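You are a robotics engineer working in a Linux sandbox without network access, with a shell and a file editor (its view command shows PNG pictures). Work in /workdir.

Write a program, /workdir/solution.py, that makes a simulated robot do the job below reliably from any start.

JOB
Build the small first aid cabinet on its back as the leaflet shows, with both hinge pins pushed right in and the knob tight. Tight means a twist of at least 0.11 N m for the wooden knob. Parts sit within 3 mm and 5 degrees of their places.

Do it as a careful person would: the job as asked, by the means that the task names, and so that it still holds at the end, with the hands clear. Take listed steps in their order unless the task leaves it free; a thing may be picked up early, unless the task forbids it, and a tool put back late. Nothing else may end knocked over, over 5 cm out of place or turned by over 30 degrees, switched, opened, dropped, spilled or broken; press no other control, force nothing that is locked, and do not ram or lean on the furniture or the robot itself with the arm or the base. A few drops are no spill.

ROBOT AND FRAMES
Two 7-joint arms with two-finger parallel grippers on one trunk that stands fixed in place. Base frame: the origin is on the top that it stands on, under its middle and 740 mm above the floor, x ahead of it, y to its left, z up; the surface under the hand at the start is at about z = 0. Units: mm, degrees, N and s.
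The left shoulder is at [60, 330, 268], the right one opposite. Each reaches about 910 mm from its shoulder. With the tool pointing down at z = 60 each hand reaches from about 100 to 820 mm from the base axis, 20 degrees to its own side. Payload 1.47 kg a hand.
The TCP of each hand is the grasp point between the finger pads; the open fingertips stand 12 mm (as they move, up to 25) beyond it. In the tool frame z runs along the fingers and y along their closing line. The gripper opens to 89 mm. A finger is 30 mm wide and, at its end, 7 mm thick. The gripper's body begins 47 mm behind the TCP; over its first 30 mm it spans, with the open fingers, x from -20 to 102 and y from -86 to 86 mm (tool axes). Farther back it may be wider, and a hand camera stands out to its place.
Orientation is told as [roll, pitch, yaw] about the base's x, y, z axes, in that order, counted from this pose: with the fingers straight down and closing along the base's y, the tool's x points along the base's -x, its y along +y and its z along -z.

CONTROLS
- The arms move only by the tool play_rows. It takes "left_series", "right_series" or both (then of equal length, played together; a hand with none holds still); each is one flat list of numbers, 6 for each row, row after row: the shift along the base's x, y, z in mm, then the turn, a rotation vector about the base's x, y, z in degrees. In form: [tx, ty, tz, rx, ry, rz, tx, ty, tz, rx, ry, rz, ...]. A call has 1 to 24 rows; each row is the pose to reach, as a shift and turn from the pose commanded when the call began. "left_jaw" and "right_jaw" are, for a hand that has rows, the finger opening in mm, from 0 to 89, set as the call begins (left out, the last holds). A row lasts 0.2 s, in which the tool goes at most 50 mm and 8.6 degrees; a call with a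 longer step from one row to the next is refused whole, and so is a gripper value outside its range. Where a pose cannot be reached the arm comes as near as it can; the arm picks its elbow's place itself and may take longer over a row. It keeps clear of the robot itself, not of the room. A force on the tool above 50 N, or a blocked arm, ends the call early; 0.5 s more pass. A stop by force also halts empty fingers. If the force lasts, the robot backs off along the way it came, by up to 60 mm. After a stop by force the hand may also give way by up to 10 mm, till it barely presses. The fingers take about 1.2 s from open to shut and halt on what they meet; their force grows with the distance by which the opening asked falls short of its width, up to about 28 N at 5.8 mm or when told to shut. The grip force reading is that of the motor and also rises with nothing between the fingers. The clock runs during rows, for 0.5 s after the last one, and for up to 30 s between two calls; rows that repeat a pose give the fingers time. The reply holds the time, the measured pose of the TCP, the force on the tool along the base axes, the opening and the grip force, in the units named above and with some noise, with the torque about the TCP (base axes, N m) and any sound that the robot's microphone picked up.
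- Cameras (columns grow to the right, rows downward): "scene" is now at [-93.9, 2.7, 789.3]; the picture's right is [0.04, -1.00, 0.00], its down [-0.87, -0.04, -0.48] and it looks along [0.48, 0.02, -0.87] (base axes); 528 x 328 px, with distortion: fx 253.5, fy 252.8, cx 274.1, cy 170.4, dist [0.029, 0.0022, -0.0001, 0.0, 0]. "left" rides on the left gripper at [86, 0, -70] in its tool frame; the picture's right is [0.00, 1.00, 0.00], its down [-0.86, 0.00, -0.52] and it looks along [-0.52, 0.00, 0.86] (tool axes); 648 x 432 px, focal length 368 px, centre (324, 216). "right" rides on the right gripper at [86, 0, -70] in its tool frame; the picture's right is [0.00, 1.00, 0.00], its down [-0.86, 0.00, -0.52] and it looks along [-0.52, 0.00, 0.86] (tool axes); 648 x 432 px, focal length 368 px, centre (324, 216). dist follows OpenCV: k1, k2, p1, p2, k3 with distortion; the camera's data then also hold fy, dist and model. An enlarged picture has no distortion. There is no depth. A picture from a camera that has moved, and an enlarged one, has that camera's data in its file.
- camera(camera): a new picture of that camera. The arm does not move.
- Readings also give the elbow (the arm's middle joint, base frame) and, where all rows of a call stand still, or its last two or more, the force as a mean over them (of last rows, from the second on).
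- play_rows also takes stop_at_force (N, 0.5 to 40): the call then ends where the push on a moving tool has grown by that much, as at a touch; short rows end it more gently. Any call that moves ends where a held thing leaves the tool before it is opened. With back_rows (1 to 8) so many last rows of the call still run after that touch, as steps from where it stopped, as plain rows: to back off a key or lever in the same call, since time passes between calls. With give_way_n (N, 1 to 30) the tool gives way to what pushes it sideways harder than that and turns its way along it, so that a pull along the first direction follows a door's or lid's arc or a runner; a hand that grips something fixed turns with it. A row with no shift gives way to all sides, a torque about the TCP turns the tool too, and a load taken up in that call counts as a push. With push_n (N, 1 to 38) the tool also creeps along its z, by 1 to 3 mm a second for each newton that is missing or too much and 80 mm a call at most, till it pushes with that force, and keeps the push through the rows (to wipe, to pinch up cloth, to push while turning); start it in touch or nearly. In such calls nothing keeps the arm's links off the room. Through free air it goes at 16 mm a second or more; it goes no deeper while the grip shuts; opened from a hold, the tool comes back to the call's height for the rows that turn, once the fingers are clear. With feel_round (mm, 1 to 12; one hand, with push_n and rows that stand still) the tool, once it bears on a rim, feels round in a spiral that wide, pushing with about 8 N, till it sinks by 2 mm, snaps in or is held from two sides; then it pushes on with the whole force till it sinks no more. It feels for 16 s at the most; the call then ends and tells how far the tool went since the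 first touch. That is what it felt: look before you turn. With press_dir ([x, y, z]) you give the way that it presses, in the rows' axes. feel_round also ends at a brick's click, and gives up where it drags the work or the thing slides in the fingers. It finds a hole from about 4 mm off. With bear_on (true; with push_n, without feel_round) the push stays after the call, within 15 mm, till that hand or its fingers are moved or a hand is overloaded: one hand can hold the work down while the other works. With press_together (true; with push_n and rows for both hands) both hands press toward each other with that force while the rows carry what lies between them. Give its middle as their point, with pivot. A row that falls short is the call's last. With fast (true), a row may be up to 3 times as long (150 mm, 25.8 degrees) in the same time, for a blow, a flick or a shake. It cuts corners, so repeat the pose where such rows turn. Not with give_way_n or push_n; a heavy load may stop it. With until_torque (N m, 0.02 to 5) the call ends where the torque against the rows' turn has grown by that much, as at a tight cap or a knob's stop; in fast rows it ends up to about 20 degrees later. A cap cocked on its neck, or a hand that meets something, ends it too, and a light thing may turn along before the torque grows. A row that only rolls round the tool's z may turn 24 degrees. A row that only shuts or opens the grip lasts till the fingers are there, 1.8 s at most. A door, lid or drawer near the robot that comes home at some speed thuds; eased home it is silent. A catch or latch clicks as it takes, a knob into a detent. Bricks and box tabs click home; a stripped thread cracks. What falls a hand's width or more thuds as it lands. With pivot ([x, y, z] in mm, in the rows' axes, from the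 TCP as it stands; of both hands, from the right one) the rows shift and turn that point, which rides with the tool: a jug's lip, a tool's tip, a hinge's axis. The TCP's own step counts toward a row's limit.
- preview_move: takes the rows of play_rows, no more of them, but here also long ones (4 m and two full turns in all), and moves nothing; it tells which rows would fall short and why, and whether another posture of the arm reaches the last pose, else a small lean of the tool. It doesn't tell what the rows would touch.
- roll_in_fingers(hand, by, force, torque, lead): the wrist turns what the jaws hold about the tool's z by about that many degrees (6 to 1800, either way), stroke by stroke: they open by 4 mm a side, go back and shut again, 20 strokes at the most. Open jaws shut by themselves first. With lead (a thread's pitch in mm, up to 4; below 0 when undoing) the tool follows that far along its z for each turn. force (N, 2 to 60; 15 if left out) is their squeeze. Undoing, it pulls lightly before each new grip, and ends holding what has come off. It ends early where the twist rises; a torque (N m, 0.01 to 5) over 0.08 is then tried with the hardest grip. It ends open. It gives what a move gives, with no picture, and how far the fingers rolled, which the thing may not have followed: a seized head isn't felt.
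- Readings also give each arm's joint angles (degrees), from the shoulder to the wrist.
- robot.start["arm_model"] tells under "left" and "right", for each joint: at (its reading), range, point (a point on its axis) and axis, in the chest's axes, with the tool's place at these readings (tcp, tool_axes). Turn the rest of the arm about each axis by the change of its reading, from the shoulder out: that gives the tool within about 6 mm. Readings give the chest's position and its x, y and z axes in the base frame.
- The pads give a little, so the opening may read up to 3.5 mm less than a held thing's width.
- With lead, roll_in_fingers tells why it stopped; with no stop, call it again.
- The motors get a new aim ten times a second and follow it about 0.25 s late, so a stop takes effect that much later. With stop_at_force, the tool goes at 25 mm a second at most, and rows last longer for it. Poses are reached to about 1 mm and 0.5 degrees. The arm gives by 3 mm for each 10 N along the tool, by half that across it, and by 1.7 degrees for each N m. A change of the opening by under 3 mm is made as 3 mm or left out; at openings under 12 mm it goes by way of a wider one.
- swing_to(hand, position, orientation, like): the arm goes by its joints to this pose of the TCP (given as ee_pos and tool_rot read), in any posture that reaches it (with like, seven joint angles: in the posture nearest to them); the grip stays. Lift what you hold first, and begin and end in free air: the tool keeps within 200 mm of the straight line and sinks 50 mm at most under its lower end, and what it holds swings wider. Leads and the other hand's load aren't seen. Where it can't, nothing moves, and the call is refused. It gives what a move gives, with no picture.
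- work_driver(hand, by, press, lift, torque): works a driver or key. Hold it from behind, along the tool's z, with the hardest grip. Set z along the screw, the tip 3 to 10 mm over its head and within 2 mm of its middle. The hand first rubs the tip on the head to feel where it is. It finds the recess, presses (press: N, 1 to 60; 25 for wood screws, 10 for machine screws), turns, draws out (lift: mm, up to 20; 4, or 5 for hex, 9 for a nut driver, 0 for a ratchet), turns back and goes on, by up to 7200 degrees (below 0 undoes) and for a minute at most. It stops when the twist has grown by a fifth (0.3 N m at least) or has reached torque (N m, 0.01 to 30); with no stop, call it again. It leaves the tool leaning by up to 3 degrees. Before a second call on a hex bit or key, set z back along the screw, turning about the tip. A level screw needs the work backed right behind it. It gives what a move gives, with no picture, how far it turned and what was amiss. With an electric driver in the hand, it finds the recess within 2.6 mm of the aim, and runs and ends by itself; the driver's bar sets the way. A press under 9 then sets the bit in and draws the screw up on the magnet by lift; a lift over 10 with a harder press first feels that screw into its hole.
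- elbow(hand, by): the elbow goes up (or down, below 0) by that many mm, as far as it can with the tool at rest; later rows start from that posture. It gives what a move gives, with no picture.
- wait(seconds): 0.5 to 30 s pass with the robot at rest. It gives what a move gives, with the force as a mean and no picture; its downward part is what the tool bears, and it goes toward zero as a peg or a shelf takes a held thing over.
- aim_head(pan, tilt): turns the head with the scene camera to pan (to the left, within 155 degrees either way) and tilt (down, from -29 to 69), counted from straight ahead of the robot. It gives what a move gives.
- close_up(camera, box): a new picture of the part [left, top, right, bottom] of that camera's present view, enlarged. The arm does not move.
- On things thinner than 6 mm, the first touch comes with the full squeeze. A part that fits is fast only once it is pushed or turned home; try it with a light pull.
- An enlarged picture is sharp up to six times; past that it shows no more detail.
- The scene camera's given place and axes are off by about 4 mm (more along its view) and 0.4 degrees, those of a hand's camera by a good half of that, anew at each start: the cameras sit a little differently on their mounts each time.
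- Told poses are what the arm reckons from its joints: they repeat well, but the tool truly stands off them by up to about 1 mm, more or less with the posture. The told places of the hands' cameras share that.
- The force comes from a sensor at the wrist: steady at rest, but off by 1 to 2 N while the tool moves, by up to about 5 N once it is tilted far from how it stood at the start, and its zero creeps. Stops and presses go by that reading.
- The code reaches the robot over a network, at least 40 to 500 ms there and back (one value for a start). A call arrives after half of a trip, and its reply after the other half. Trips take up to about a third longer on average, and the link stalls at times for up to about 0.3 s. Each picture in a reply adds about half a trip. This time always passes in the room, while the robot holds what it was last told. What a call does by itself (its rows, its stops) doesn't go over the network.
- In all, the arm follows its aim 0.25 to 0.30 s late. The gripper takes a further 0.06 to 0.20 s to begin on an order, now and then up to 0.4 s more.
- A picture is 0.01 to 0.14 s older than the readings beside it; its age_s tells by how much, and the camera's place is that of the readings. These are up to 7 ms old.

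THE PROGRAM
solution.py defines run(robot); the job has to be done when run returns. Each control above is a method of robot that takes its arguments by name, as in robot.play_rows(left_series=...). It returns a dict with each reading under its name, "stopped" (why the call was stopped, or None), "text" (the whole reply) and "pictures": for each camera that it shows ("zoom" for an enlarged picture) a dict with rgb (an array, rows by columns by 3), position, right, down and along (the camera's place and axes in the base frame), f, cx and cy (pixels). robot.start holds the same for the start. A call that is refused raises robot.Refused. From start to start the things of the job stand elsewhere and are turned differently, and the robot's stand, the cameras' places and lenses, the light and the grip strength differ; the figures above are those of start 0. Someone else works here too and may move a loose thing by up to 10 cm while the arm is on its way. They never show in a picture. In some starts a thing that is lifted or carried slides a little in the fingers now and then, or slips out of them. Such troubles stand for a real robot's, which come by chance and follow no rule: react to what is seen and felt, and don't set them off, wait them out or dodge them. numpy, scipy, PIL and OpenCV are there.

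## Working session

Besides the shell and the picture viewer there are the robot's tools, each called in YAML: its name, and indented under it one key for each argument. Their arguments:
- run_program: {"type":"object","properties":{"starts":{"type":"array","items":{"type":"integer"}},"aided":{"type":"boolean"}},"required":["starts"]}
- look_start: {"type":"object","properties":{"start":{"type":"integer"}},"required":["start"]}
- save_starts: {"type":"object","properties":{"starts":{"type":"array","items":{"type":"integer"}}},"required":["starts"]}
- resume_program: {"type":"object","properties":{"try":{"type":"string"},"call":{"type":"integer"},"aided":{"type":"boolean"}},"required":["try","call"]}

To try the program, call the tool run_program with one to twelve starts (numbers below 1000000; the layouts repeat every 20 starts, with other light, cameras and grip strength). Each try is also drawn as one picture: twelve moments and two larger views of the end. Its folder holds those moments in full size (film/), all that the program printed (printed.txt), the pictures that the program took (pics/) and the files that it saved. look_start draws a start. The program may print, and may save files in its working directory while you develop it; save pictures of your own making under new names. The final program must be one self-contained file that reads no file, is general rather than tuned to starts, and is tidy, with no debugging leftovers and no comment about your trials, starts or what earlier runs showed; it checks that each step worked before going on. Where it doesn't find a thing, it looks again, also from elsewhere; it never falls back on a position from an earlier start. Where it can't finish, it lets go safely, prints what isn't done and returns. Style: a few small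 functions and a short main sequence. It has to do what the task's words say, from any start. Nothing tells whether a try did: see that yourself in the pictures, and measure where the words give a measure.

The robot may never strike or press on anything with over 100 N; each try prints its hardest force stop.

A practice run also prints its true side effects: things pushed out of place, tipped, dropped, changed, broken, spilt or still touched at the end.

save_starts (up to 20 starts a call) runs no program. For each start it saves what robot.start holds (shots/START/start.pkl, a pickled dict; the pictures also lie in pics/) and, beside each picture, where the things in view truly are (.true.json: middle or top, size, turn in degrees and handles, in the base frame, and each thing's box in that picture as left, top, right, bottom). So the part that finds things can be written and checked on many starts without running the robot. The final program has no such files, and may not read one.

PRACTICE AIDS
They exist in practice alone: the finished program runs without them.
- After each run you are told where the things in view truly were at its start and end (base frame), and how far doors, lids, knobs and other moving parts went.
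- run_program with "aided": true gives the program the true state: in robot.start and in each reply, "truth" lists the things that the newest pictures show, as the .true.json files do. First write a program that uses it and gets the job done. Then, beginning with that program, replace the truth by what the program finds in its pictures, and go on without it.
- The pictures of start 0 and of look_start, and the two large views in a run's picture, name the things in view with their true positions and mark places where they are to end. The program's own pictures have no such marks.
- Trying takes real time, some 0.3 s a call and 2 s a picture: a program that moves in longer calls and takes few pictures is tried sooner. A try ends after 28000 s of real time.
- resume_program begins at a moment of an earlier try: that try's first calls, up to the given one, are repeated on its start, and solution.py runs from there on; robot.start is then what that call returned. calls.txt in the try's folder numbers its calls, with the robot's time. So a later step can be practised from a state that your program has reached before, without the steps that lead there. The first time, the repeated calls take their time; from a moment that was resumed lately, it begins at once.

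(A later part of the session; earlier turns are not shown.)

run_program:
  starts: [0,4,9,17,1,11,19,6]
  aided: true

```text
start 0: the program ran to its end; ended at 1902 s after 1121 calls; force stops 0; side effects: none; picture: runs/030_start0/film.png
truly, at the start (base frame, mm): cabinet back panel middle [387.0, 39.0, 6.0], turned -91.0 degrees; hinge side middle [363.0, 278.0, 47.0], turned -169.0 degrees; plain side middle [372.0, 228.0, 41.0], turned -169.0 degrees; end board middle [331.0, 444.0, 46.0], turned -79.0 degrees; grooved shelf middle [348.0, 358.0, 42.0], turned -79.0 degrees; end board middle [339.0, 401.0, 46.0], turned -79.0 degrees; grooved shelf middle [356.0, 314.0, 42.0], turned -79.0 degrees; divider middle [341.0, -396.0, 30.0], turned 6.0 degrees; guard rail middle [178.0, 117.0, 6.0], turned -2.0 degrees; guard rail middle [135.0, -24.0, 6.0], turned -3.0 degrees; guard rail middle [265.0, 73.0, 6.0], turned -1.0 degrees; glazed cabinet door middle [360.0, -238.0, 30.0], turned 180.0 degrees; hinge pin middle [202.0, -409.0, 13.0], turned -84.0 degrees; hinge pin middle [247.0, -405.0, 13.0], turned -84.0 degrees; wooden knob middle [587.0, -291.0, 15.0], turned -122.0 degrees; board stand middle [352.0, 336.0, 15.0], turned -79.0 degrees
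truly, at the end (base frame, mm): cabinet back panel middle [388.0, 39.0, 6.0], turned -91.0 degrees; hinge side middle [298.0, 41.0, 46.0], turned -91.0 degrees; plain side middle [471.0, 37.0, 40.0], turned 89.0 degrees; end board middle [385.0, -87.0, 45.0], turned -91.0 degrees; grooved shelf middle [389.0, 81.0, 41.0], turned -91.0 degrees; end board middle [391.0, 165.0, 45.0], turned -91.0 degrees; grooved shelf middle [387.0, -3.0, 41.0], turned 89.0 degrees; divider middle [387.0, 40.0, 37.0], turned 89.0 degrees; guard rail middle [388.0, 55.0, 72.0], turned -91.0 degrees; guard rail middle [390.0, 139.0, 72.0], turned -91.0 degrees; guard rail middle [386.0, -29.0, 72.0], turned -91.0 degrees; glazed cabinet door middle [381.0, 38.0, 90.0], turned -91.0 degrees; hinge pin middle [288.0, -87.0, 84.0], turned -91.0 degrees; wooden knob middle [189.0, -365.0, 17.0], turned -33.0 degrees; pin block middle [287.0, -401.0, 8.0], turned -84.0 degrees; board stand middle [352.0, 336.0, 15.0], turned -79.0 degrees
879 TROUBLE the rail does not go in
976 TROUBLE the rail had to be drawn clear of the cabinet
1002 TROUBLE the rail had to be drawn clear of the cabinet
1131 TROUBLE the door does not lie flat
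1303 TROUBLE the fingers met something beside the hinge pin
1506 TROUBLE the cabinet does not show from close by
1577 TROUBLE the knob slipped out of the fingers
1636 TROUBLE no knob is to be seen
1689 TROUBLE no knob is to be seen
1742 TROUBLE no knob is to be seen
1793 TROUBLE no knob is to be seen
1846 TROUBLE no knob is to be seen
1895 TROUBLE no knob is to be seen
1895 TROUBLE no knob is to be seen
Stopped: no knob is to be seen. Not done: knob.
end 1901.8 208 pics

start 4: the program ran to its end; ended at 2116 s after 1187 calls; force stops 0; side effects: none; picture: runs/030_start4/film.png
truly, at the start (base frame, mm): cabinet back panel middle [381.0, -75.0, 6.0], turned -92.0 degrees; hinge side middle [295.0, 208.0, 47.0], turned 163.0 degrees; plain side middle [280.0, 160.0, 41.0], turned 163.0 degrees; end board middle [345.0, 370.0, 46.0], turned -107.0 degrees; grooved shelf middle [319.0, 286.0, 42.0], turned -107.0 degrees; end board middle [332.0, 328.0, 46.0], turned -107.0 degrees; grooved shelf middle [306.0, 244.0, 42.0], turned -107.0 degrees; divider middle [303.0, -513.0, 30.0], turned -3.0 degrees; guard rail middle [145.0, -48.0, 6.0], turned -9.0 degrees; guard rail middle [188.0, -230.0, 6.0], turned -2.0 degrees; guard rail middle [224.0, -59.0, 6.0], turned -1.0 degrees; glazed cabinet door middle [367.0, -344.0, 30.0], turned -179.0 degrees; wooden knob middle [593.0, -488.0, 15.0], turned -67.0 degrees; door rest middle [367.0, -350.0, 9.0], turned 1.0 degrees; leaflet middle [629.0, -80.0, 133.0], turned -90.0 degrees; board stand middle [312.0, 265.0, 15.0], turned -107.0 degrees
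truly, at the end (base frame, mm): cabinet back panel middle [379.0, -92.0, 6.0], turned -87.0 degrees; hinge side middle [290.0, -97.0, 46.0], turned -87.0 degrees; plain side middle [462.0, -87.0, 40.0], turned 93.0 degrees; end board middle [373.0, 34.0, 45.0], turned -87.0 degrees; grooved shelf middle [382.0, -133.0, 41.0], turned 93.0 degrees; end board middle [386.0, -217.0, 45.0], turned -87.0 degrees; grooved shelf middle [377.0, -49.0, 41.0], turned -87.0 degrees; divider middle [379.0, -92.0, 37.0], turned 93.0 degrees; guard rail middle [374.0, 8.0, 72.0], turned 94.0 degrees; guard rail middle [379.0, -75.0, 72.0], turned 93.0 degrees; guard rail middle [383.0, -159.0, 72.0], turned -87.0 degrees; glazed cabinet door middle [372.0, -92.0, 90.0], turned -87.0 degrees; hinge pin middle [283.0, 102.0, 5.0], turned -90.0 degrees; wooden knob middle [531.0, -548.0, 15.0], turned 0.0 degrees; red knob middle [305.0, 465.0, 16.0], turned -90.0 degrees; short glazing bead middle [415.0, 460.0, 9.0], turned -90.0 degrees
706 TROUBLE the fingers met something beside the rail
1182 TROUBLE no hand can bring the hinge pin
1631 TROUBLE the cabinet does not show from close by
1684 TROUBLE the knob slipped out of the fingers
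1743 TROUBLE no knob is to be seen
1801 TROUBLE no knob is to be seen
1858 TROUBLE no knob is to be seen
1914 TROUBLE no knob is to be seen
2036 TROUBLE the cabinet does not show from close by
2108 TROUBLE no knob is to be seen
2108 TROUBLE no knob is to be seen
Stopped: no knob is to be seen. Not done: knob.
end 2115.6 256 pics

start 9: the program ran to its end; ended at 1733 s after 1068 calls; force stops 0; side effects: none; picture: runs/030_start9/film.png
truly, at the start (base frame, mm): cabinet back panel middle [367.0, 45.0, 6.0], turned -88.0 degrees; hinge side middle [339.0, 307.0, 47.0], turned 168.0 degrees; plain side middle [328.0, 257.0, 41.0], turned 168.0 degrees; end board middle [373.0, 472.0, 46.0], turned -102.0 degrees; grooved shelf middle [355.0, 386.0, 42.0], turned -102.0 degrees; end board middle [364.0, 429.0, 46.0], turned -102.0 degrees; grooved shelf middle [346.0, 343.0, 42.0], turned -102.0 degrees; divider middle [367.0, -418.0, 30.0], turned -13.0 degrees; guard rail middle [141.0, 31.0, 6.0], turned 10.0 degrees; guard rail middle [193.0, -109.0, 6.0], turned 2.0 degrees; guard rail middle [239.0, 28.0, 6.0], turned 4.0 degrees; glazed cabinet door middle [360.0, -238.0, 30.0], turned 180.0 degrees; wooden knob middle [496.0, -375.0, 15.0], turned -109.0 degrees; board stand middle [351.0, 365.0, 15.0], turned -102.0 degrees; leaflet middle [633.0, 37.0, 133.0], turned -90.0 degrees; short glazing bead middle [415.0, 560.0, 9.0], turned -90.0 degrees
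truly, at the end (base frame, mm): cabinet back panel middle [370.0, 19.0, 6.0], turned -80.0 degrees; hinge side middle [281.0, 1.0, 55.0], turned -78.0 degrees; plain side middle [454.0, 35.0, 40.0], turned 100.0 degrees; end board middle [394.0, -105.0, 45.0], turned -79.0 degrees; grooved shelf middle [377.0, -23.0, 41.0], turned 101.0 degrees; end board middle [348.0, 144.0, 45.0], turned -80.0 degrees; grooved shelf middle [361.0, 60.0, 41.0], turned -79.0 degrees; divider middle [370.0, 19.0, 37.0], turned 101.0 degrees; guard rail middle [371.0, 35.0, 68.0], turned -79.0 degrees; guard rail middle [386.0, -48.0, 76.0], turned -79.0 degrees; glazed cabinet door middle [369.0, 14.0, 96.0], turned -81.0 degrees; hinge pin middle [276.0, -410.0, 12.0], turned -99.0 degrees; wooden knob middle [496.0, -375.0, 15.0], turned -109.0 degrees; pin block middle [318.0, -402.0, 8.0], turned -106.0 degrees; board stand middle [351.0, 365.0, 15.0], turned -102.0 degrees; red knob middle [305.0, 565.0, 16.0], turned -90.0 degrees
682 TROUBLE the rail had to be drawn clear of the cabinet
1068 TROUBLE the pin does not go in
1214 TROUBLE the fingers met something beside the hinge pin
1554 TROUBLE the cabinet is not to be seen
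1592 TROUBLE the fingers missed the hinge pin
1622 TROUBLE the fingers missed the hinge pin
1648 TROUBLE the fingers missed the hinge pin
1671 TROUBLE the fingers missed the hinge pin
1695 TROUBLE the fingers missed the hinge pin
1726 TROUBLE the fingers missed the hinge pin
1726 TROUBLE the fingers missed the hinge pin
Stopped: the fingers missed the hinge pin. Not done: hinge pin, knob.
end 1733.2 244 pics

start 17: the program ran to its end; ended at 1208 s after 735 calls; force stops 0; side effects: none; picture: runs/030_start17/film.png
truly, at the start (base frame, mm): cabinet back panel middle [385.0, -55.0, 6.0], turned -93.0 degrees; hinge side middle [273.0, 192.0, 47.0], turned 170.0 degrees; plain side middle [264.0, 142.0, 41.0], turned 170.0 degrees; end board middle [302.0, 358.0, 46.0], turned -100.0 degrees; grooved shelf middle [287.0, 272.0, 42.0], turned -100.0 degrees; end board middle [295.0, 315.0, 46.0], turned -100.0 degrees; grooved shelf middle [280.0, 228.0, 42.0], turned -100.0 degrees; divider middle [261.0, -555.0, 30.0], turned -35.0 degrees; guard rail middle [141.0, -16.0, 6.0], turned -15.0 degrees; guard rail middle [174.0, -205.0, 6.0], turned -9.0 degrees; guard rail middle [218.0, -15.0, 6.0], turned 7.0 degrees; glazed cabinet door middle [366.0, -323.0, 30.0], turned -179.0 degrees; wooden knob middle [514.0, -501.0, 15.0], turned -74.0 degrees; leaflet middle [624.0, -84.0, 133.0], turned -89.0 degrees; door rest middle [366.0, -329.0, 9.0], turned 1.0 degrees; board stand middle [283.0, 250.0, 15.0], turned -100.0 degrees
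truly, at the end (base frame, mm): cabinet back panel middle [384.0, -57.0, 6.0], turned -92.0 degrees; hinge side middle [294.0, -54.0, 46.0], turned -92.0 degrees; plain side middle [468.0, -60.0, 40.0], turned 88.0 degrees; end board middle [389.0, 69.0, 45.0], turned -92.0 degrees; grooved shelf middle [383.0, -99.0, 41.0], turned 88.0 degrees; end board middle [380.0, -183.0, 45.0], turned -92.0 degrees; grooved shelf middle [386.0, -15.0, 41.0], turned -92.0 degrees; divider middle [384.0, -57.0, 37.0], turned 88.0 degrees; guard rail middle [388.0, 43.0, 72.0], turned -92.0 degrees; guard rail middle [385.0, -41.0, 72.0], turned 88.0 degrees; guard rail middle [382.0, -125.0, 72.0], turned -92.0 degrees; glazed cabinet door middle [377.0, -56.0, 90.0], turned -92.0 degrees; hinge pin middle [292.0, 76.0, 84.0], turned 87.0 degrees; wooden knob middle [455.0, -59.0, 108.0], turned -148.0 degrees; red knob middle [305.0, 465.0, 16.0], turned -90.0 degrees; short glazing bead middle [415.0, 460.0, 9.0], turned -90.0 degrees
1170 TROUBLE the right hand does not get through
1174 TROUBLE no knob is to be seen
1178 TROUBLE no knob is to be seen
1182 TROUBLE no knob is to be seen
1186 TROUBLE no knob is to be seen
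1190 TROUBLE no knob is to be seen
1194 TROUBLE no knob is to be seen
1198 TROUBLE no knob is to be seen
1198 TROUBLE no knob is to be seen
Stopped: no knob is to be seen. Not done: knob.
1202 TROUBLE the right hand does not get through
end 1208.3 134 pics

start 1: the program ran to its end; ended at 1958 s after 1084 calls; force stops 0; side effects: none; picture: runs/030_start1/film.png
truly, at the start (base frame, mm): cabinet back panel middle [404.0, -43.0, 6.0], turned -89.0 degrees; hinge side middle [305.0, 206.0, 47.0], turned 166.0 degrees; plain side middle [293.0, 157.0, 41.0], turned 166.0 degrees; end board middle [346.0, 370.0, 46.0], turned -104.0 degrees; grooved shelf middle [325.0, 285.0, 42.0], turned -104.0 degrees; end board middle [336.0, 327.0, 46.0], turned -104.0 degrees; grooved shelf middle [314.0, 242.0, 42.0], turned -104.0 degrees; divider middle [329.0, -496.0, 30.0], turned 13.0 degrees; guard rail middle [149.0, 13.0, 6.0], turned -9.0 degrees; guard rail middle [154.0, -185.0, 6.0], turned -1.0 degrees; guard rail middle [263.0, -50.0, 6.0], turned 12.0 degrees; glazed cabinet door middle [367.0, -316.0, 30.0], turned -178.0 degrees; hinge pin middle [236.0, -517.0, 13.0], turned -77.0 degrees; wooden knob middle [495.0, -521.0, 15.0], turned -89.0 degrees; door rest middle [367.0, -323.0, 9.0], turned 2.0 degrees; board stand middle [320.0, 263.0, 15.0], turned -104.0 degrees
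truly, at the end (base frame, mm): cabinet back panel middle [404.0, -55.0, 6.0], turned -86.0 degrees; hinge side middle [315.0, -62.0, 46.0], turned -86.0 degrees; plain side middle [487.0, -49.0, 40.0], turned 94.0 degrees; end board middle [396.0, 71.0, 45.0], turned -86.0 degrees; grooved shelf middle [407.0, -97.0, 41.0], turned 94.0 degrees; end board middle [413.0, -181.0, 45.0], turned -86.0 degrees; grooved shelf middle [402.0, -13.0, 41.0], turned -86.0 degrees; divider middle [404.0, -56.0, 37.0], turned 94.0 degrees; guard rail middle [398.0, 44.0, 72.0], turned -86.0 degrees; guard rail middle [404.0, -40.0, 72.0], turned 94.0 degrees; guard rail middle [409.0, -123.0, 72.0], turned -86.0 degrees; glazed cabinet door middle [398.0, -57.0, 90.0], turned -87.0 degrees; wooden knob middle [487.0, -589.0, 15.0], turned -14.0 degrees; red knob middle [305.0, 465.0, 16.0], turned -90.0 degrees; pin block middle [275.0, -508.0, 8.0], turned -77.0 degrees; short glazing bead middle [415.0, 460.0, 9.0], turned -90.0 degrees
716 TROUBLE the rail had to be drawn clear of the cabinet
1210 TROUBLE the cabinet does not show from close by
1343 TROUBLE the cabinet does not show from close by
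1470 TROUBLE the cabinet does not show from close by
1606 TROUBLE the cabinet does not show from close by
1736 TROUBLE the cabinet does not show from close by
1866 TROUBLE the cabinet does not show from close by
1902 TROUBLE the fingers missed the knob
1952 TROUBLE no knob is to be seen
1952 TROUBLE no knob is to be seen
Stopped: no knob is to be seen. Not done: knob.
end 1958.2 216 pics

start 11: the program ran to its end; ended at 1065 s after 585 calls; force stops 0; side effects: cab pin0 is still touched; picture: runs/030_start11/film.png
truly, at the start (base frame, mm): cabinet back panel middle [386.0, -49.0, 6.0], turned -95.0 degrees; hinge side middle [337.0, 201.0, 47.0], turned -167.0 degrees; plain side middle [348.0, 152.0, 41.0], turned -167.0 degrees; end board middle [300.0, 367.0, 46.0], turned -77.0 degrees; grooved shelf middle [319.0, 281.0, 42.0], turned -77.0 degrees; end board middle [310.0, 324.0, 46.0], turned -77.0 degrees; grooved shelf middle [329.0, 238.0, 42.0], turned -77.0 degrees; divider middle [241.0, -483.0, 30.0], turned 12.0 degrees; guard rail middle [191.0, 9.0, 6.0], turned 19.0 degrees; guard rail middle [162.0, -207.0, 6.0], turned -18.0 degrees; guard rail middle [250.0, -52.0, 6.0], turned 1.0 degrees; glazed cabinet door middle [366.0, -327.0, 30.0], turned 178.0 degrees; wooden knob middle [365.0, -497.0, 15.0], turned -84.0 degrees; leaflet middle [629.0, -80.0, 133.0], turned -90.0 degrees; door rest middle [366.0, -334.0, 9.0], turned -2.0 degrees; board stand middle [324.0, 259.0, 15.0], turned -77.0 degrees
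truly, at the end (base frame, mm): cabinet back panel middle [386.0, -48.0, 6.0], turned -94.0 degrees; hinge side middle [296.0, -41.0, 46.0], turned -94.0 degrees; plain side middle [469.0, -54.0, 40.0], turned 86.0 degrees; end board middle [377.0, -173.0, 45.0], turned -94.0 degrees; grooved shelf middle [389.0, -6.0, 41.0], turned -94.0 degrees; end board middle [396.0, 78.0, 45.0], turned -94.0 degrees; grooved shelf middle [383.0, -90.0, 41.0], turned 86.0 degrees; divider middle [386.0, -48.0, 37.0], turned 86.0 degrees; guard rail middle [387.0, -32.0, 72.0], turned -94.0 degrees; guard rail middle [393.0, 52.0, 72.0], turned -94.0 degrees; guard rail middle [380.0, -116.0, 72.0], turned -94.0 degrees; glazed cabinet door middle [379.0, -49.0, 90.0], turned -94.0 degrees; hinge pin middle [114.0, -511.0, 451.0], turned -79.0 degrees; hinge pin middle [147.0, -503.0, 13.0], turned -78.0 degrees; wooden knob middle [365.0, -497.0, 15.0], turned -84.0 degrees; red knob middle [305.0, 465.0, 16.0], turned -90.0 degrees
780 TROUBLE the rail had to be drawn clear of the cabinet
808 TROUBLE the rail had to be drawn clear of the cabinet
991 TROUBLE the hinge pin does not get through
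996 TROUBLE the right hand does not get through
1001 TROUBLE the right hand does not get through
1006 TROUBLE the right hand does not get through
1010 TROUBLE the right hand does not get through
1016 TROUBLE the right hand does not get through
1021 TROUBLE the right hand does not get through
1026 TROUBLE the right hand does not get through
1026 TROUBLE the right hand does not get through
Stopped: the right hand does not get through. Not done: hinge pin, hinge pin, knob.
1031 TROUBLE the right hand does not get through
1036 TROUBLE the right hand does not get through
1040 TROUBLE the right hand does not get through
1045 TROUBLE the right hand does not get through
1050 TROUBLE the right hand does not get through
1055 TROUBLE the right hand does not get through
1060 TROUBLE the right hand does not get through
1065 TROUBLE the right hand does not get through
1065 TROUBLE the right hand does not get through
The hands are not put aside: the right hand does not get through.
end 1065.3 111 pics

start 19: the program ran to its end; ended at 1069 s after 590 calls; force stops 0; side effects: none; picture: runs/030_start19/film.png
truly, at the start (base frame, mm): cabinet back panel middle [316.0, -19.0, 6.0], turned -90.0 degrees; hinge side middle [258.0, 239.0, 47.0], turned -172.0 degrees; plain side middle [265.0, 188.0, 41.0], turned -172.0 degrees; end board middle [234.0, 406.0, 46.0], turned -82.0 degrees; grooved shelf middle [246.0, 319.0, 42.0], turned -82.0 degrees; end board middle [240.0, 363.0, 46.0], turned -82.0 degrees; grooved shelf middle [253.0, 275.0, 42.0], turned -82.0 degrees; divider middle [320.0, -449.0, 30.0], turned -5.0 degrees; guard rail middle [99.0, 63.0, 6.0], turned 5.0 degrees; guard rail middle [126.0, -178.0, 6.0], turned 3.0 degrees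; guard rail middle [170.0, -52.0, 6.0], turned 9.0 degrees; glazed cabinet door middle [313.0, -276.0, 30.0], turned 179.0 degrees; hinge pin middle [225.0, -440.0, 13.0], turned -95.0 degrees; wooden knob middle [497.0, -360.0, 15.0], turned -109.0 degrees; leaflet middle [579.0, -30.0, 133.0], turned -90.0 degrees; door rest middle [312.0, -283.0, 9.0], turned -1.0 degrees
truly, at the end (base frame, mm): cabinet back panel middle [312.0, -20.0, 6.0], turned -90.0 degrees; hinge side middle [222.0, -20.0, 46.0], turned -90.0 degrees; plain side middle [395.0, -20.0, 40.0], turned 90.0 degrees; end board middle [312.0, -146.0, 45.0], turned -90.0 degrees; grooved shelf middle [312.0, 22.0, 41.0], turned -90.0 degrees; end board middle [312.0, 106.0, 45.0], turned -90.0 degrees; grooved shelf middle [312.0, -62.0, 41.0], turned 90.0 degrees; divider middle [328.0, -271.0, 44.0], turned 7.0 degrees; guard rail middle [99.0, 63.0, 6.0], turned 5.0 degrees; guard rail middle [126.0, -178.0, 6.0], turned 3.0 degrees; guard rail middle [170.0, -52.0, 6.0], turned 9.0 degrees; glazed cabinet door middle [313.0, -276.0, 30.0], turned 179.0 degrees; hinge pin middle [180.0, -436.0, 13.0], turned -95.0 degrees; hinge pin middle [225.0, -440.0, 13.0], turned -95.0 degrees; wooden knob middle [497.0, -360.0, 15.0], turned -109.0 degrees; pin block middle [265.0, -444.0, 8.0], turned -95.0 degrees
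718 TROUBLE the divider slipped out of the fingers
752 TROUBLE the divider is not where it was seen
778 TROUBLE the divider is not where it was seen
796 TROUBLE the divider is not where it was seen
871 TROUBLE the divider is not where it was seen
940 TROUBLE the divider is not where it was seen
1005 TROUBLE the divider is not where it was seen
1060 TROUBLE the divider is not where it was seen
1060 TROUBLE the divider is not where it was seen
Stopped: the divider is not where it was seen. Not done: divider, rail, rail, rail, door, hinge pin, hinge pin, knob.
end 1069.0 129 pics

start 6: the program ran to its end; ended at 1841 s after 952 calls; force stops 0; side effects: none; picture: runs/030_start6/film.png
truly, at the start (base frame, mm): cabinet back panel middle [399.0, 51.0, 6.0], turned -81.0 degrees; hinge side middle [398.0, 303.0, 47.0], turned -180.0 degrees; plain side middle [398.0, 252.0, 41.0], turned -180.0 degrees; end board middle [397.0, 472.0, 46.0], turned -90.0 degrees; grooved shelf middle [397.0, 384.0, 42.0], turned -90.0 degrees; end board middle [397.0, 428.0, 46.0], turned -90.0 degrees; grooved shelf middle [397.0, 340.0, 42.0], turned -90.0 degrees; divider middle [355.0, -398.0, 30.0], turned 13.0 degrees; guard rail middle [177.0, 169.0, 6.0], turned 11.0 degrees; guard rail middle [186.0, -141.0, 6.0], turned -4.0 degrees; guard rail middle [222.0, -31.0, 6.0], turned 1.0 degrees; glazed cabinet door middle [374.0, -243.0, 30.0], turned -178.0 degrees; hinge pin middle [218.0, -429.0, 13.0], turned -77.0 degrees; hinge pin middle [262.0, -419.0, 13.0], turned -77.0 degrees; wooden knob middle [486.0, -386.0, 15.0], turned -99.0 degrees; leaflet middle [629.0, 20.0, 133.0], turned -90.0 degrees
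truly, at the end (base frame, mm): cabinet back panel middle [401.0, 25.0, 6.0], turned -76.0 degrees; hinge side middle [332.0, 15.0, 79.0], turned -85.0 degrees; plain side middle [505.0, 38.0, 74.0], turned 95.0 degrees; end board middle [433.0, -95.0, 45.0], turned -82.0 degrees; grooved shelf middle [393.0, 119.0, 18.0], turned 138.0 degrees; end board middle [407.0, 167.0, 45.0], turned -82.0 degrees; grooved shelf middle [424.0, -8.0, 41.0], turned 98.0 degrees; guard rail middle [422.0, 35.0, 108.0], turned -82.0 degrees; guard rail middle [428.0, -46.0, 89.0], turned -83.0 degrees; glazed cabinet door middle [417.0, 10.0, 122.0], turned -85.0 degrees; hinge pin middle [315.0, 145.0, 150.0], turned 95.0 degrees; wooden knob middle [486.0, -386.0, 15.0], turned -99.0 degrees; pin block middle [301.0, -410.0, 8.0], turned -78.0 degrees; board stand middle [397.0, 362.0, 15.0], turned -90.0 degrees; red knob middle [305.0, 565.0, 16.0], turned -90.0 degrees; short glazing bead middle [415.0, 560.0, 9.0], turned -90.0 degrees
1343 TROUBLE the hinge pin slipped out of the fingers
1414 TROUBLE no hinge pin is to be seen
1482 TROUBLE no hinge pin is to be seen
1552 TROUBLE no hinge pin is to be seen
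1623 TROUBLE no hinge pin is to be seen
1694 TROUBLE no hinge pin is to be seen
1764 TROUBLE no hinge pin is to be seen
1832 TROUBLE no hinge pin is to be seen
1832 TROUBLE no hinge pin is to be seen
Stopped: no hinge pin is to be seen. Not done: hinge pin, knob.
end 1840.7 218 pics
```

```bash
cd /workdir/dev; for s in 0 4 9 17 1 11 19 6; do echo == $s; grep -E "PROBE|TIPS|SLID" ../runs/030_start$s/log.txt | sed 's/  */ /g; s/\[ /[/; s/PROBE //; s/left/L/; s/right/R/;s/True //' | awk '{$1=int($1); printf "%s | ", $0}'; echo; done
```

```text
== 0
35 TIPS R [-5.55 6.2 ] 0.33 | 73 TIPS L [-5.95 5.85] -0.05 | 135 L plain side 2 [-0.37 0.02 -0.17] | 199 L hinge side 1 [0.09 -0.3 0. ] | 281 L end board 4 [-1.3 0.14 0.21] | 296 L end board 1 [-0.69 0.34 -0.34] | 355 L end board 1 [0.05 0.01 -0.14] | 416 L shelf 1 [0.22 -0.35 -0.08] | 488 L shelf 2 [0.29 0.45 -0.22] | 564 R divider 1 [0.01 -0.13 0.13] | 627 R rail 1 [-0.27 -0.53 0.29] | 743 R rail False 25 [-0.01 -0.96 0.28] | 809 R rail False 25 [-1.33 -0.35 0.05] | 876 R rail False 25 [-0.56 -1.35 -0.36] | 946 R rail 1 [0.11 0.04 -0.11] | 1055 R rail 1 [0.33 0.33 -0.27] | 
== 4
38 TIPS R [-6.15 5.95] -0.1 | 79 TIPS L [-5.75 6.55] 0.4 | 144 L plain side 1 [0.63 0.18 0.1 ] | 239 L hinge side 12 [-0.81 0.14 -0.08] | 320 L end board 1 [0.06 -0.17 -0.05] | 430 L end board 19 [1.95 0.32 0.22] | 496 L shelf 1 [0.15 -0.2 -0.01] | 575 L shelf 1 [-0.11 0.16 0.34] | 660 R divider 1 [-0.03 0.2 -0.06] | 792 L rail 8 [2.18 -0.37 0.07] | 880 L rail 3 [-1.07 -0.46 0.31] | 952 R rail 3 [1.2 -0.36 -0.04] | 
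== 9
40 TIPS R [-6.1 5.95] -0.07 | 76 TIPS L [-5.75 6.15] 0.2 | 133 L plain side 1 [0.13 -0.06 0.16] | 205 L hinge side 5 [0.03 -0.14 -0.24] | 274 L end board 1 [-0.56 0.1 0.29] | 332 L end board 1 [-0.4 0.44 -0.09] | 390 L shelf 1 [0.02 0.14 0.18] | 459 L shelf 1 [0.24 0.23 -0.18] | 534 R divider 1 [0.35 -0.24 -0.07] | 595 R rail 1 [-0.23 0.22 0.01] | 652 R rail 1 [0.21 -0.22 -0.11] | 734 R rail 1 [-0.46 0.39 0.19] | 
== 17
34 TIPS R [-5.95 5.95] 0.0 | 72 TIPS L [-6.8 5.3] -0.75 | 133 L plain side 1 [-0.2 0.26 0.14] | 194 L hinge side 1 [-0.1 -0.02 0.1 ] | 265 L end board 1 [-0.55 0.19 0.14] | 328 L end board 1 [0.34 -0.64 0.29] | 399 L shelf 7 [-0.64 -0.57 0.02] | 469 L shelf 1 [0.29 0.13 0.02] | 548 R divider 1 [-0.21 -0.21 -0.16] | 618 R rail 5 [0.47 0.36 -0.08] | 703 L rail 11 [-1.51 -0.12 0.02] | 764 R rail 1 [-0.05 0.01 0.18] | 1100 R knob 1 [-0.11 -0.07 0.08] | 
== 1
34 TIPS R [-5.75 6.45] 0.35 | 71 TIPS L [-5.7 6.7] 0.5 | 130 L plain side 2 [-0.25 -0.16 -0.08] | 191 L hinge side 1 [-0.41 -0.14 0.11] | 242 SLID end board 10.4 | 259 L end board 1 [0.01 0.4 0.18] | 327 L end board 4 [-0.34 -0.34 0.06] | 385 L shelf 1 [-0.27 0.21 0.13] | 454 L shelf 1 [0.09 0.55 0.01] | 529 R divider 1 [0.17 -0.3 0.32] | 603 R rail 7 [0.61 0.34 0. ] | 678 L rail 5 [-0.57 -0.01 0.22] | 769 R rail 1 [0.3 0.1 0.06] | 
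== 11
36 TIPS R [-6. 5.9] -0.05 | 77 TIPS L [-6.1 5.7] -0.2 | 138 L plain side 1 [0.29 0.86 0.09] | 209 L hinge side 4 [0.18 -0.26 0.01] | 324 L end board 17 [0.24 0.51 0.14] | 387 L end board 1 [-0.35 -0.28 -0.02] | 451 L shelf 1 [0.37 -0.27 -0.02] | 524 L shelf 1 [-0.37 -0.34 0.16] | 607 R divider 2 [-0.34 -0.32 -0.12] | 684 L rail 1 [-0.17 0.2 0.24] | 748 R rail 1 [-0.43 -0.56 -0.11] | 860 R rail 1 [-0.58 0.11 -0.43] | 
== 19
41 TIPS R [-5.85 6. ] 0.08 | 87 TIPS L [-5.95 6.15] 0.1 | 200 L plain side False 25 [-1.86 0.53 0.28] | 236 L plain side 10 [-0.19 1.01 0.24] | 298 SLID hinge side 40 | 343 L hinge side 14 [-0.65 -0.65 0.09] | 428 L end board 1 [-0.55 0.44 0.01] | 500 L end board 1 [0.13 0.08 -0.07] | 573 L shelf 1 [0.3 -0.01 -0.18] | 662 L shelf 3 [1.44 0.35 -0.08] | 
== 6
43 TIPS R [-5.45 6.3 ] 0.43 | 88 TIPS L [-5.9 6.05] 0.08 | 133 SLID plain side 7.6 | 172 L plain side 5 [0.35 0.41 0.02] | 249 L hinge side 1 [0.27 -0.81 0.27] | 335 L end board 1 [0.05 0.16 -0.13] | 407 L end board 1 [0.48 0.17 0.07] | 480 L shelf 1 [0.04 0.02 -0.12] | 563 L shelf 1 [0.04 0.06 0.09] | 656 R divider 1 [-0.19 0.03 0.04] | 745 R rail 3 [-1.91 -0.47 0.07] | 839 R rail 8 [0.71 -0.27 0.19] | 909 R rail 2 [-1.22 -0.37 0.1 ] | 
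```

```bash
cd /workdir/dev; for s in 0 4 9 17 1 11 19 6; do echo == $s; grep -E "FIT check|LIKE" ../runs/030_start$s/log.txt | sed 's/  */ /g; s/\[ /[/g; s/FIT check //; s/ ->.*//' | awk '/LIKE/{print prev, $NF; next}{$1=int($1); prev=$0}' | cut -c1-100; done
```

```text
== 0
142 PLAIN_SIDE pic 25 moved [-0.06 -0.04 0.27 0. -0.09 0. ] like 0.97 0.99
206 HINGE_SIDE pic 35 moved [0.49 -0.47 -0.55 0. -0.21 0.11] like 0.80 0.99
305 END_BOARD pic 48 moved [0.05 -0.33 -1.03 0. 0.08 -0.01] like 0.83 0.85
365 END_BOARD pic 57 moved [-0.15 0.66 -0.97 -0. 0.08 -0.02] like 0.89 0.98
425 SHELF pic 66 moved [0.76 -0.27 -1.02 0. -0.09 -0.02] like 0.85 0.89
498 SHELF pic 77 moved [0.97 -0.02 -0.8 0. -0.08 0.01] like 0.65 0.89
573 DIVIDER pic 88 moved [-0. 0.57 -0.35 -0. 0.01 -0.03] like 0.00 0.94
634 RAIL pic 92 moved [0. 0.11 -1.06 0. 0.04 0.09] like 0.00 0.99
953 RAIL pic 101 moved [0. 0.31 -0.74 0. 0.08 -0.2 ] like 0.00 0.99
1062 RAIL pic 110 moved [0. 0.24 -0.05 0. 0.04 -0.28] like 0.00 0.99
1215 DOOR pic 117 moved [0.11 -0.05 0.38 -0. -0.27 -0.02] like 0.82 0.90
1282 PIN pic 124 moved [0.09 0.47 -1.16 0. 0. -0.4 ] like 0.51 0.78
1389 PIN pic 133 moved [-0.08 -0.36 -0.14 -0. 0.01 -0. ] like 0.57 0.76
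== 4
151 PLAIN_SIDE pic 25 moved [0.04 -0.3 -0.32 0. -0.14 -0.07] like 0.96 0.99
248 HINGE_SIDE pic 35 moved [0.36 -0.29 -0.73 0. -0.25 0.07] like 0.88 0.98
331 END_BOARD pic 47 moved [0. 0.49 -1.28 -0. -0.05 -0.26] like 0.00 0.75
440 END_BOARD pic 57 moved [-0. -0.51 -0.92 0. -0.08 -0.19] like 0.00 0.98
506 SHELF pic 66 moved [0.81 -0.73 -0.97 0. -0.16 -0.48] like 0.85 0.89
585 SHELF pic 77 moved [-0. -0.35 -1. 0. -0.04 0.33] like 0.70 0.89
671 DIVIDER pic 88 moved [0. 0.05 -0.2 0. -0.02 -0.16] like 0.00 0.73
801 RAIL pic 95 moved [0. 0.39 -0.08 -0. -0.02 0.03] like 0.00 0.99
888 RAIL pic 100 moved [0. -0.35 -0.38 0. 0.01 -0.01] like 0.00 0.99
961 RAIL pic 104 moved [0. 0.51 -0.27 -0. -0.01 -0.1 ] like 0.00 0.99
1040 DOOR pic 108 moved [0.19 0.23 -1.01 -0.01 -0.17 -0.11] like 0.83 0.85
1165 PIN pic 128 moved [-0.78 1.36 -0.61 -0. -0. -0.15] like 0.57 0.63
1494 PIN pic 182 moved [0. -0. 0. 0. -0. 0.] like 0.02 0.04
== 9
141 PLAIN_SIDE pic 25 moved [0.07 -0.21 -0.13 0. -0.1 -0.05] like 0.97 0.99
212 HINGE_SIDE pic 35 moved [0.4 -0.36 -0.64 0. -0.28 0.03] like 0.75 0.99
284 END_BOARD pic 47 moved [-0.16 -0.61 -1.04 0. 0.1 0.1 ] like 0.84 0.85
342 END_BOARD pic 56 moved [0. -0.07 -0.02 -0. 0.01 -0.05] like 0.89 0.97
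399 SHELF pic 65 moved [0.68 -0.52 -0.92 0. -0.07 0.04] like 0.89 0.98
468 SHELF pic 76 moved [0.79 -0.6 -0.86 0. -0.09 -0.04] like 0.78 0.89
543 DIVIDER pic 87 moved [-0. 0.16 -0.24 -0. 0.01 -0.11] like 0.00 0.86
602 RAIL pic 91 moved [0. 0.5 -0.75 -0. -0.03 0.12] like 0.00 0.99
659 RAIL pic 95 moved [-0. 0.06 -0.52 -0. -0.04 -0.01] like 0.00 0.99
742 RAIL pic 101 moved [0. -0.52 0.05 -0. -0.07 0.45] like 0.00 0.99
815 DOOR pic 105 moved [0.66 0.15 -1.04 0. -0.19 -0.07] like 0.85 0.98
1194 PIN pic 171 moved [-0.13 1.01 -0.24 0. 0.01 -0.03] like 0.58 0.71
== 17
141 PLAIN_SIDE pic 26 moved [0.17 -0.38 -0.38 0. -0.05 0.09] like 0.97 0.98
201 HINGE_SIDE pic 36 moved [0.23 -0.31 -0.94 0. -0.21 0.16] like 0.90 0.99
275 END_BOARD pic 47 moved [0. -0.56 -1.11 0. 0.09 -0.01] like 0.00 0.67
336 END_BOARD pic 57 moved [-0.15 -0.5 -1.12 0. -0.07 0.03] like 0.67 0.98
408 SHELF pic 66 moved [0.06 -0.45 -0.97 0. -0.06 0.01] like 0.89 0.99
478 SHELF pic 77 moved [0.61 -0.33 -0.77 0. -0.03 0.29] like 0.58 0.76
557 DIVIDER pic 88 moved [0. 0. -0.45 0. -0.01 -0.07] like 0.00 0.91
625 RAIL pic 92 moved [-0. 0.68 -0.23 -0. -0.03 -0.14] like 0.00 0.99
711 RAIL pic 96 moved [-0. -0.56 -0.05 -0. -0.02 -0.04] like 0.00 0.99
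771 RAIL pic 100 moved [0. -0.84 -1.01 0. -0.06 0.1 ] like 0.00 0.99
842 DOOR pic 104 moved [-0.2 0.14 -1.08 -0. -0.32 -0.05] like 0.80 0.94
912 PIN pic 112 moved [1.1 1.66 -0.53 -0. -0.01 -0.26] like 0.56 0.76
1039 PIN pic 130 moved [-0.2 -1.41 -0.35 0. -0.01 0.13] like 0.56 0.68
== 1
137 PLAIN_SIDE pic 25 moved [0.05 -0.2 -0.2 0. -0.11 -0.04] like 0.97 0.99
198 HINGE_SIDE pic 35 moved [0.24 -0.19 -0.69 0. -0.22 0.11] like 0.82 0.98
269 END_BOARD pic 46 moved [-0.06 -0.67 -1.03 0. 0.08 0.03] like 0.78 0.89
336 END_BOARD pic 56 moved [0. 0.24 -0.48 -0. 0.03 -0.02] like 0.41 0.97
394 SHELF pic 65 moved [0.33 -0.5 -0.95 0. -0.13 -0.27] like 0.74 0.89
464 SHELF pic 76 moved [0.49 -0.91 -0.65 0. -0.1 -0.18] like 0.57 0.89
538 DIVIDER pic 87 moved [0. 0.08 -0.26 -0. -0.02 0.08] like 0.00 0.86
610 RAIL pic 91 moved [0. 0.17 -0.16 -0. -0. -0.03] like 0.00 0.99
685 RAIL pic 95 moved [0. -0.56 -0.11 0. -0. 0.02] like 0.00 0.89
776 RAIL pic 101 moved [0. 0.58 0.1 0. -0. 0. ] like 0.00 0.99
848 DOOR pic 105 moved [0.29 -0. 0.09 -0. -0.22 -0.06] like 0.72 0.81
918 PIN pic 113 moved [0.41 1.09 -0.18 0. 0.01 -0.05] like 0.57 0.69
1092 PIN pic 142 moved [-0.21 -0.56 -0.07 -0. 0.01 -0.02] like 0.57 0.74
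== 11
146 PLAIN_SIDE pic 25 moved [0.01 -0.22 -0.1 0. -0.11 0.01] like 0.97 0.99
217 HINGE_SIDE pic 35 moved [-0.02 -0.31 -0.09 0. 0.17 0.12] like 0.97 0.99
334 END_BOARD pic 47 moved [0. -0.08 -0.09 0. 0. 0.02] like 0.00 0.91
397 END_BOARD pic 56 moved [-0. 0.39 -0.95 -0. 0.06 0.09] like 0.00 0.98
461 SHELF pic 65 moved [0.8 -0.32 -1.11 0. -0.1 -0. ] like 0.89 0.92
534 SHELF pic 76 moved [-0.34 -0.35 -0.46 0. 0.1 0.22] like 0.64 0.89
617 DIVIDER pic 87 moved [0. -0.55 -0.4 0. -0.02 -0.09] like 0.00 0.99
692 RAIL pic 91 moved [0. -0.12 -0.43 0. 0.01 0.13] like 0.00 0.99
756 RAIL pic 95 moved [-0. -0.49 -0.42 -0. -0.06 -0.13] like 0.00 0.99
868 RAIL pic 103 moved [0. 0.07 0.13 0. -0.03 -0.39] like 0.00 0.99
944 DOOR pic 107 moved [0.67 0. 0.21 0.02 -0.27 -0. ] like 0.86 0.88
== 19
245 PLAIN_SIDE pic 26 moved [-0.04 -0.09 -0.15 0. -0.11 -0.07] like 0.98 0.99
352 HINGE_SIDE pic 36 moved [0.12 -0.23 -0.16 0. 0.15 -0.02] like 0.97 0.99
439 END_BOARD pic 48 moved [0. 0.04 -0.01 0. 0.01 0.03] like 0.58 0.91
511 END_BOARD pic 57 moved [0. -0.13 -0.03 0. -0. 0.02] like 0.89 0.98
584 SHELF pic 66 moved [0.36 -0.54 -0.8 0. -0.13 -0.19] like 0.89 0.91
673 SHELF pic 77 moved [1.36 -0.32 -0.89 0. -0.11 -0.16] like 0.76 0.89
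== 6
181 PLAIN_SIDE pic 25 moved [0.16 -0.21 -0.17 0. -0.05 -0.06] like 0.97 0.99
258 HINGE_SIDE pic 35 moved [0.74 -0.48 -0.61 0. -0.2 0.13] like 0.75 0.97
346 END_BOARD pic 47 moved [-0.05 -0.3 -0.77 0. 0.03 -0.15] like 0.84 0.94
418 END_BOARD pic 56 moved [0.76 -0.97 -1.19 0. -0.12 -0.19] like 0.67 0.86
491 SHELF pic 65 moved [0.08 -0.51 0.11 0. -0.07 -0.37] like 0.52 0.89
574 SHELF pic 76 moved [0.99 -0.46 -0.85 0. -0.1 -0.1 ] like 0.66 0.89
667 DIVIDER pic 87 moved [0. 0.21 -0.56 0. -0.02 -0.07] like 0.00 0.94
754 RAIL pic 92 moved [-0. -0.16 -1.09 0. 0.02 0.22] like 0.00 0.99
848 RAIL pic 97 moved [0. -0.39 -0.68 -0. -0.03 -0.03] like 0.00 0.99
918 RAIL pic 101 moved [0. 0.54 -0.03 0. 0.01 -0.13] like 0.00 0.99
1004 DOOR pic 105 moved [0.83 -0.06 -0.38 0.02 -0.24 -0.01] like 0.88 0.92
1083 PIN pic 112 moved [-0.81 0.7 -0.67 0. -0.02 -0.37] like 0.57 0.63
```

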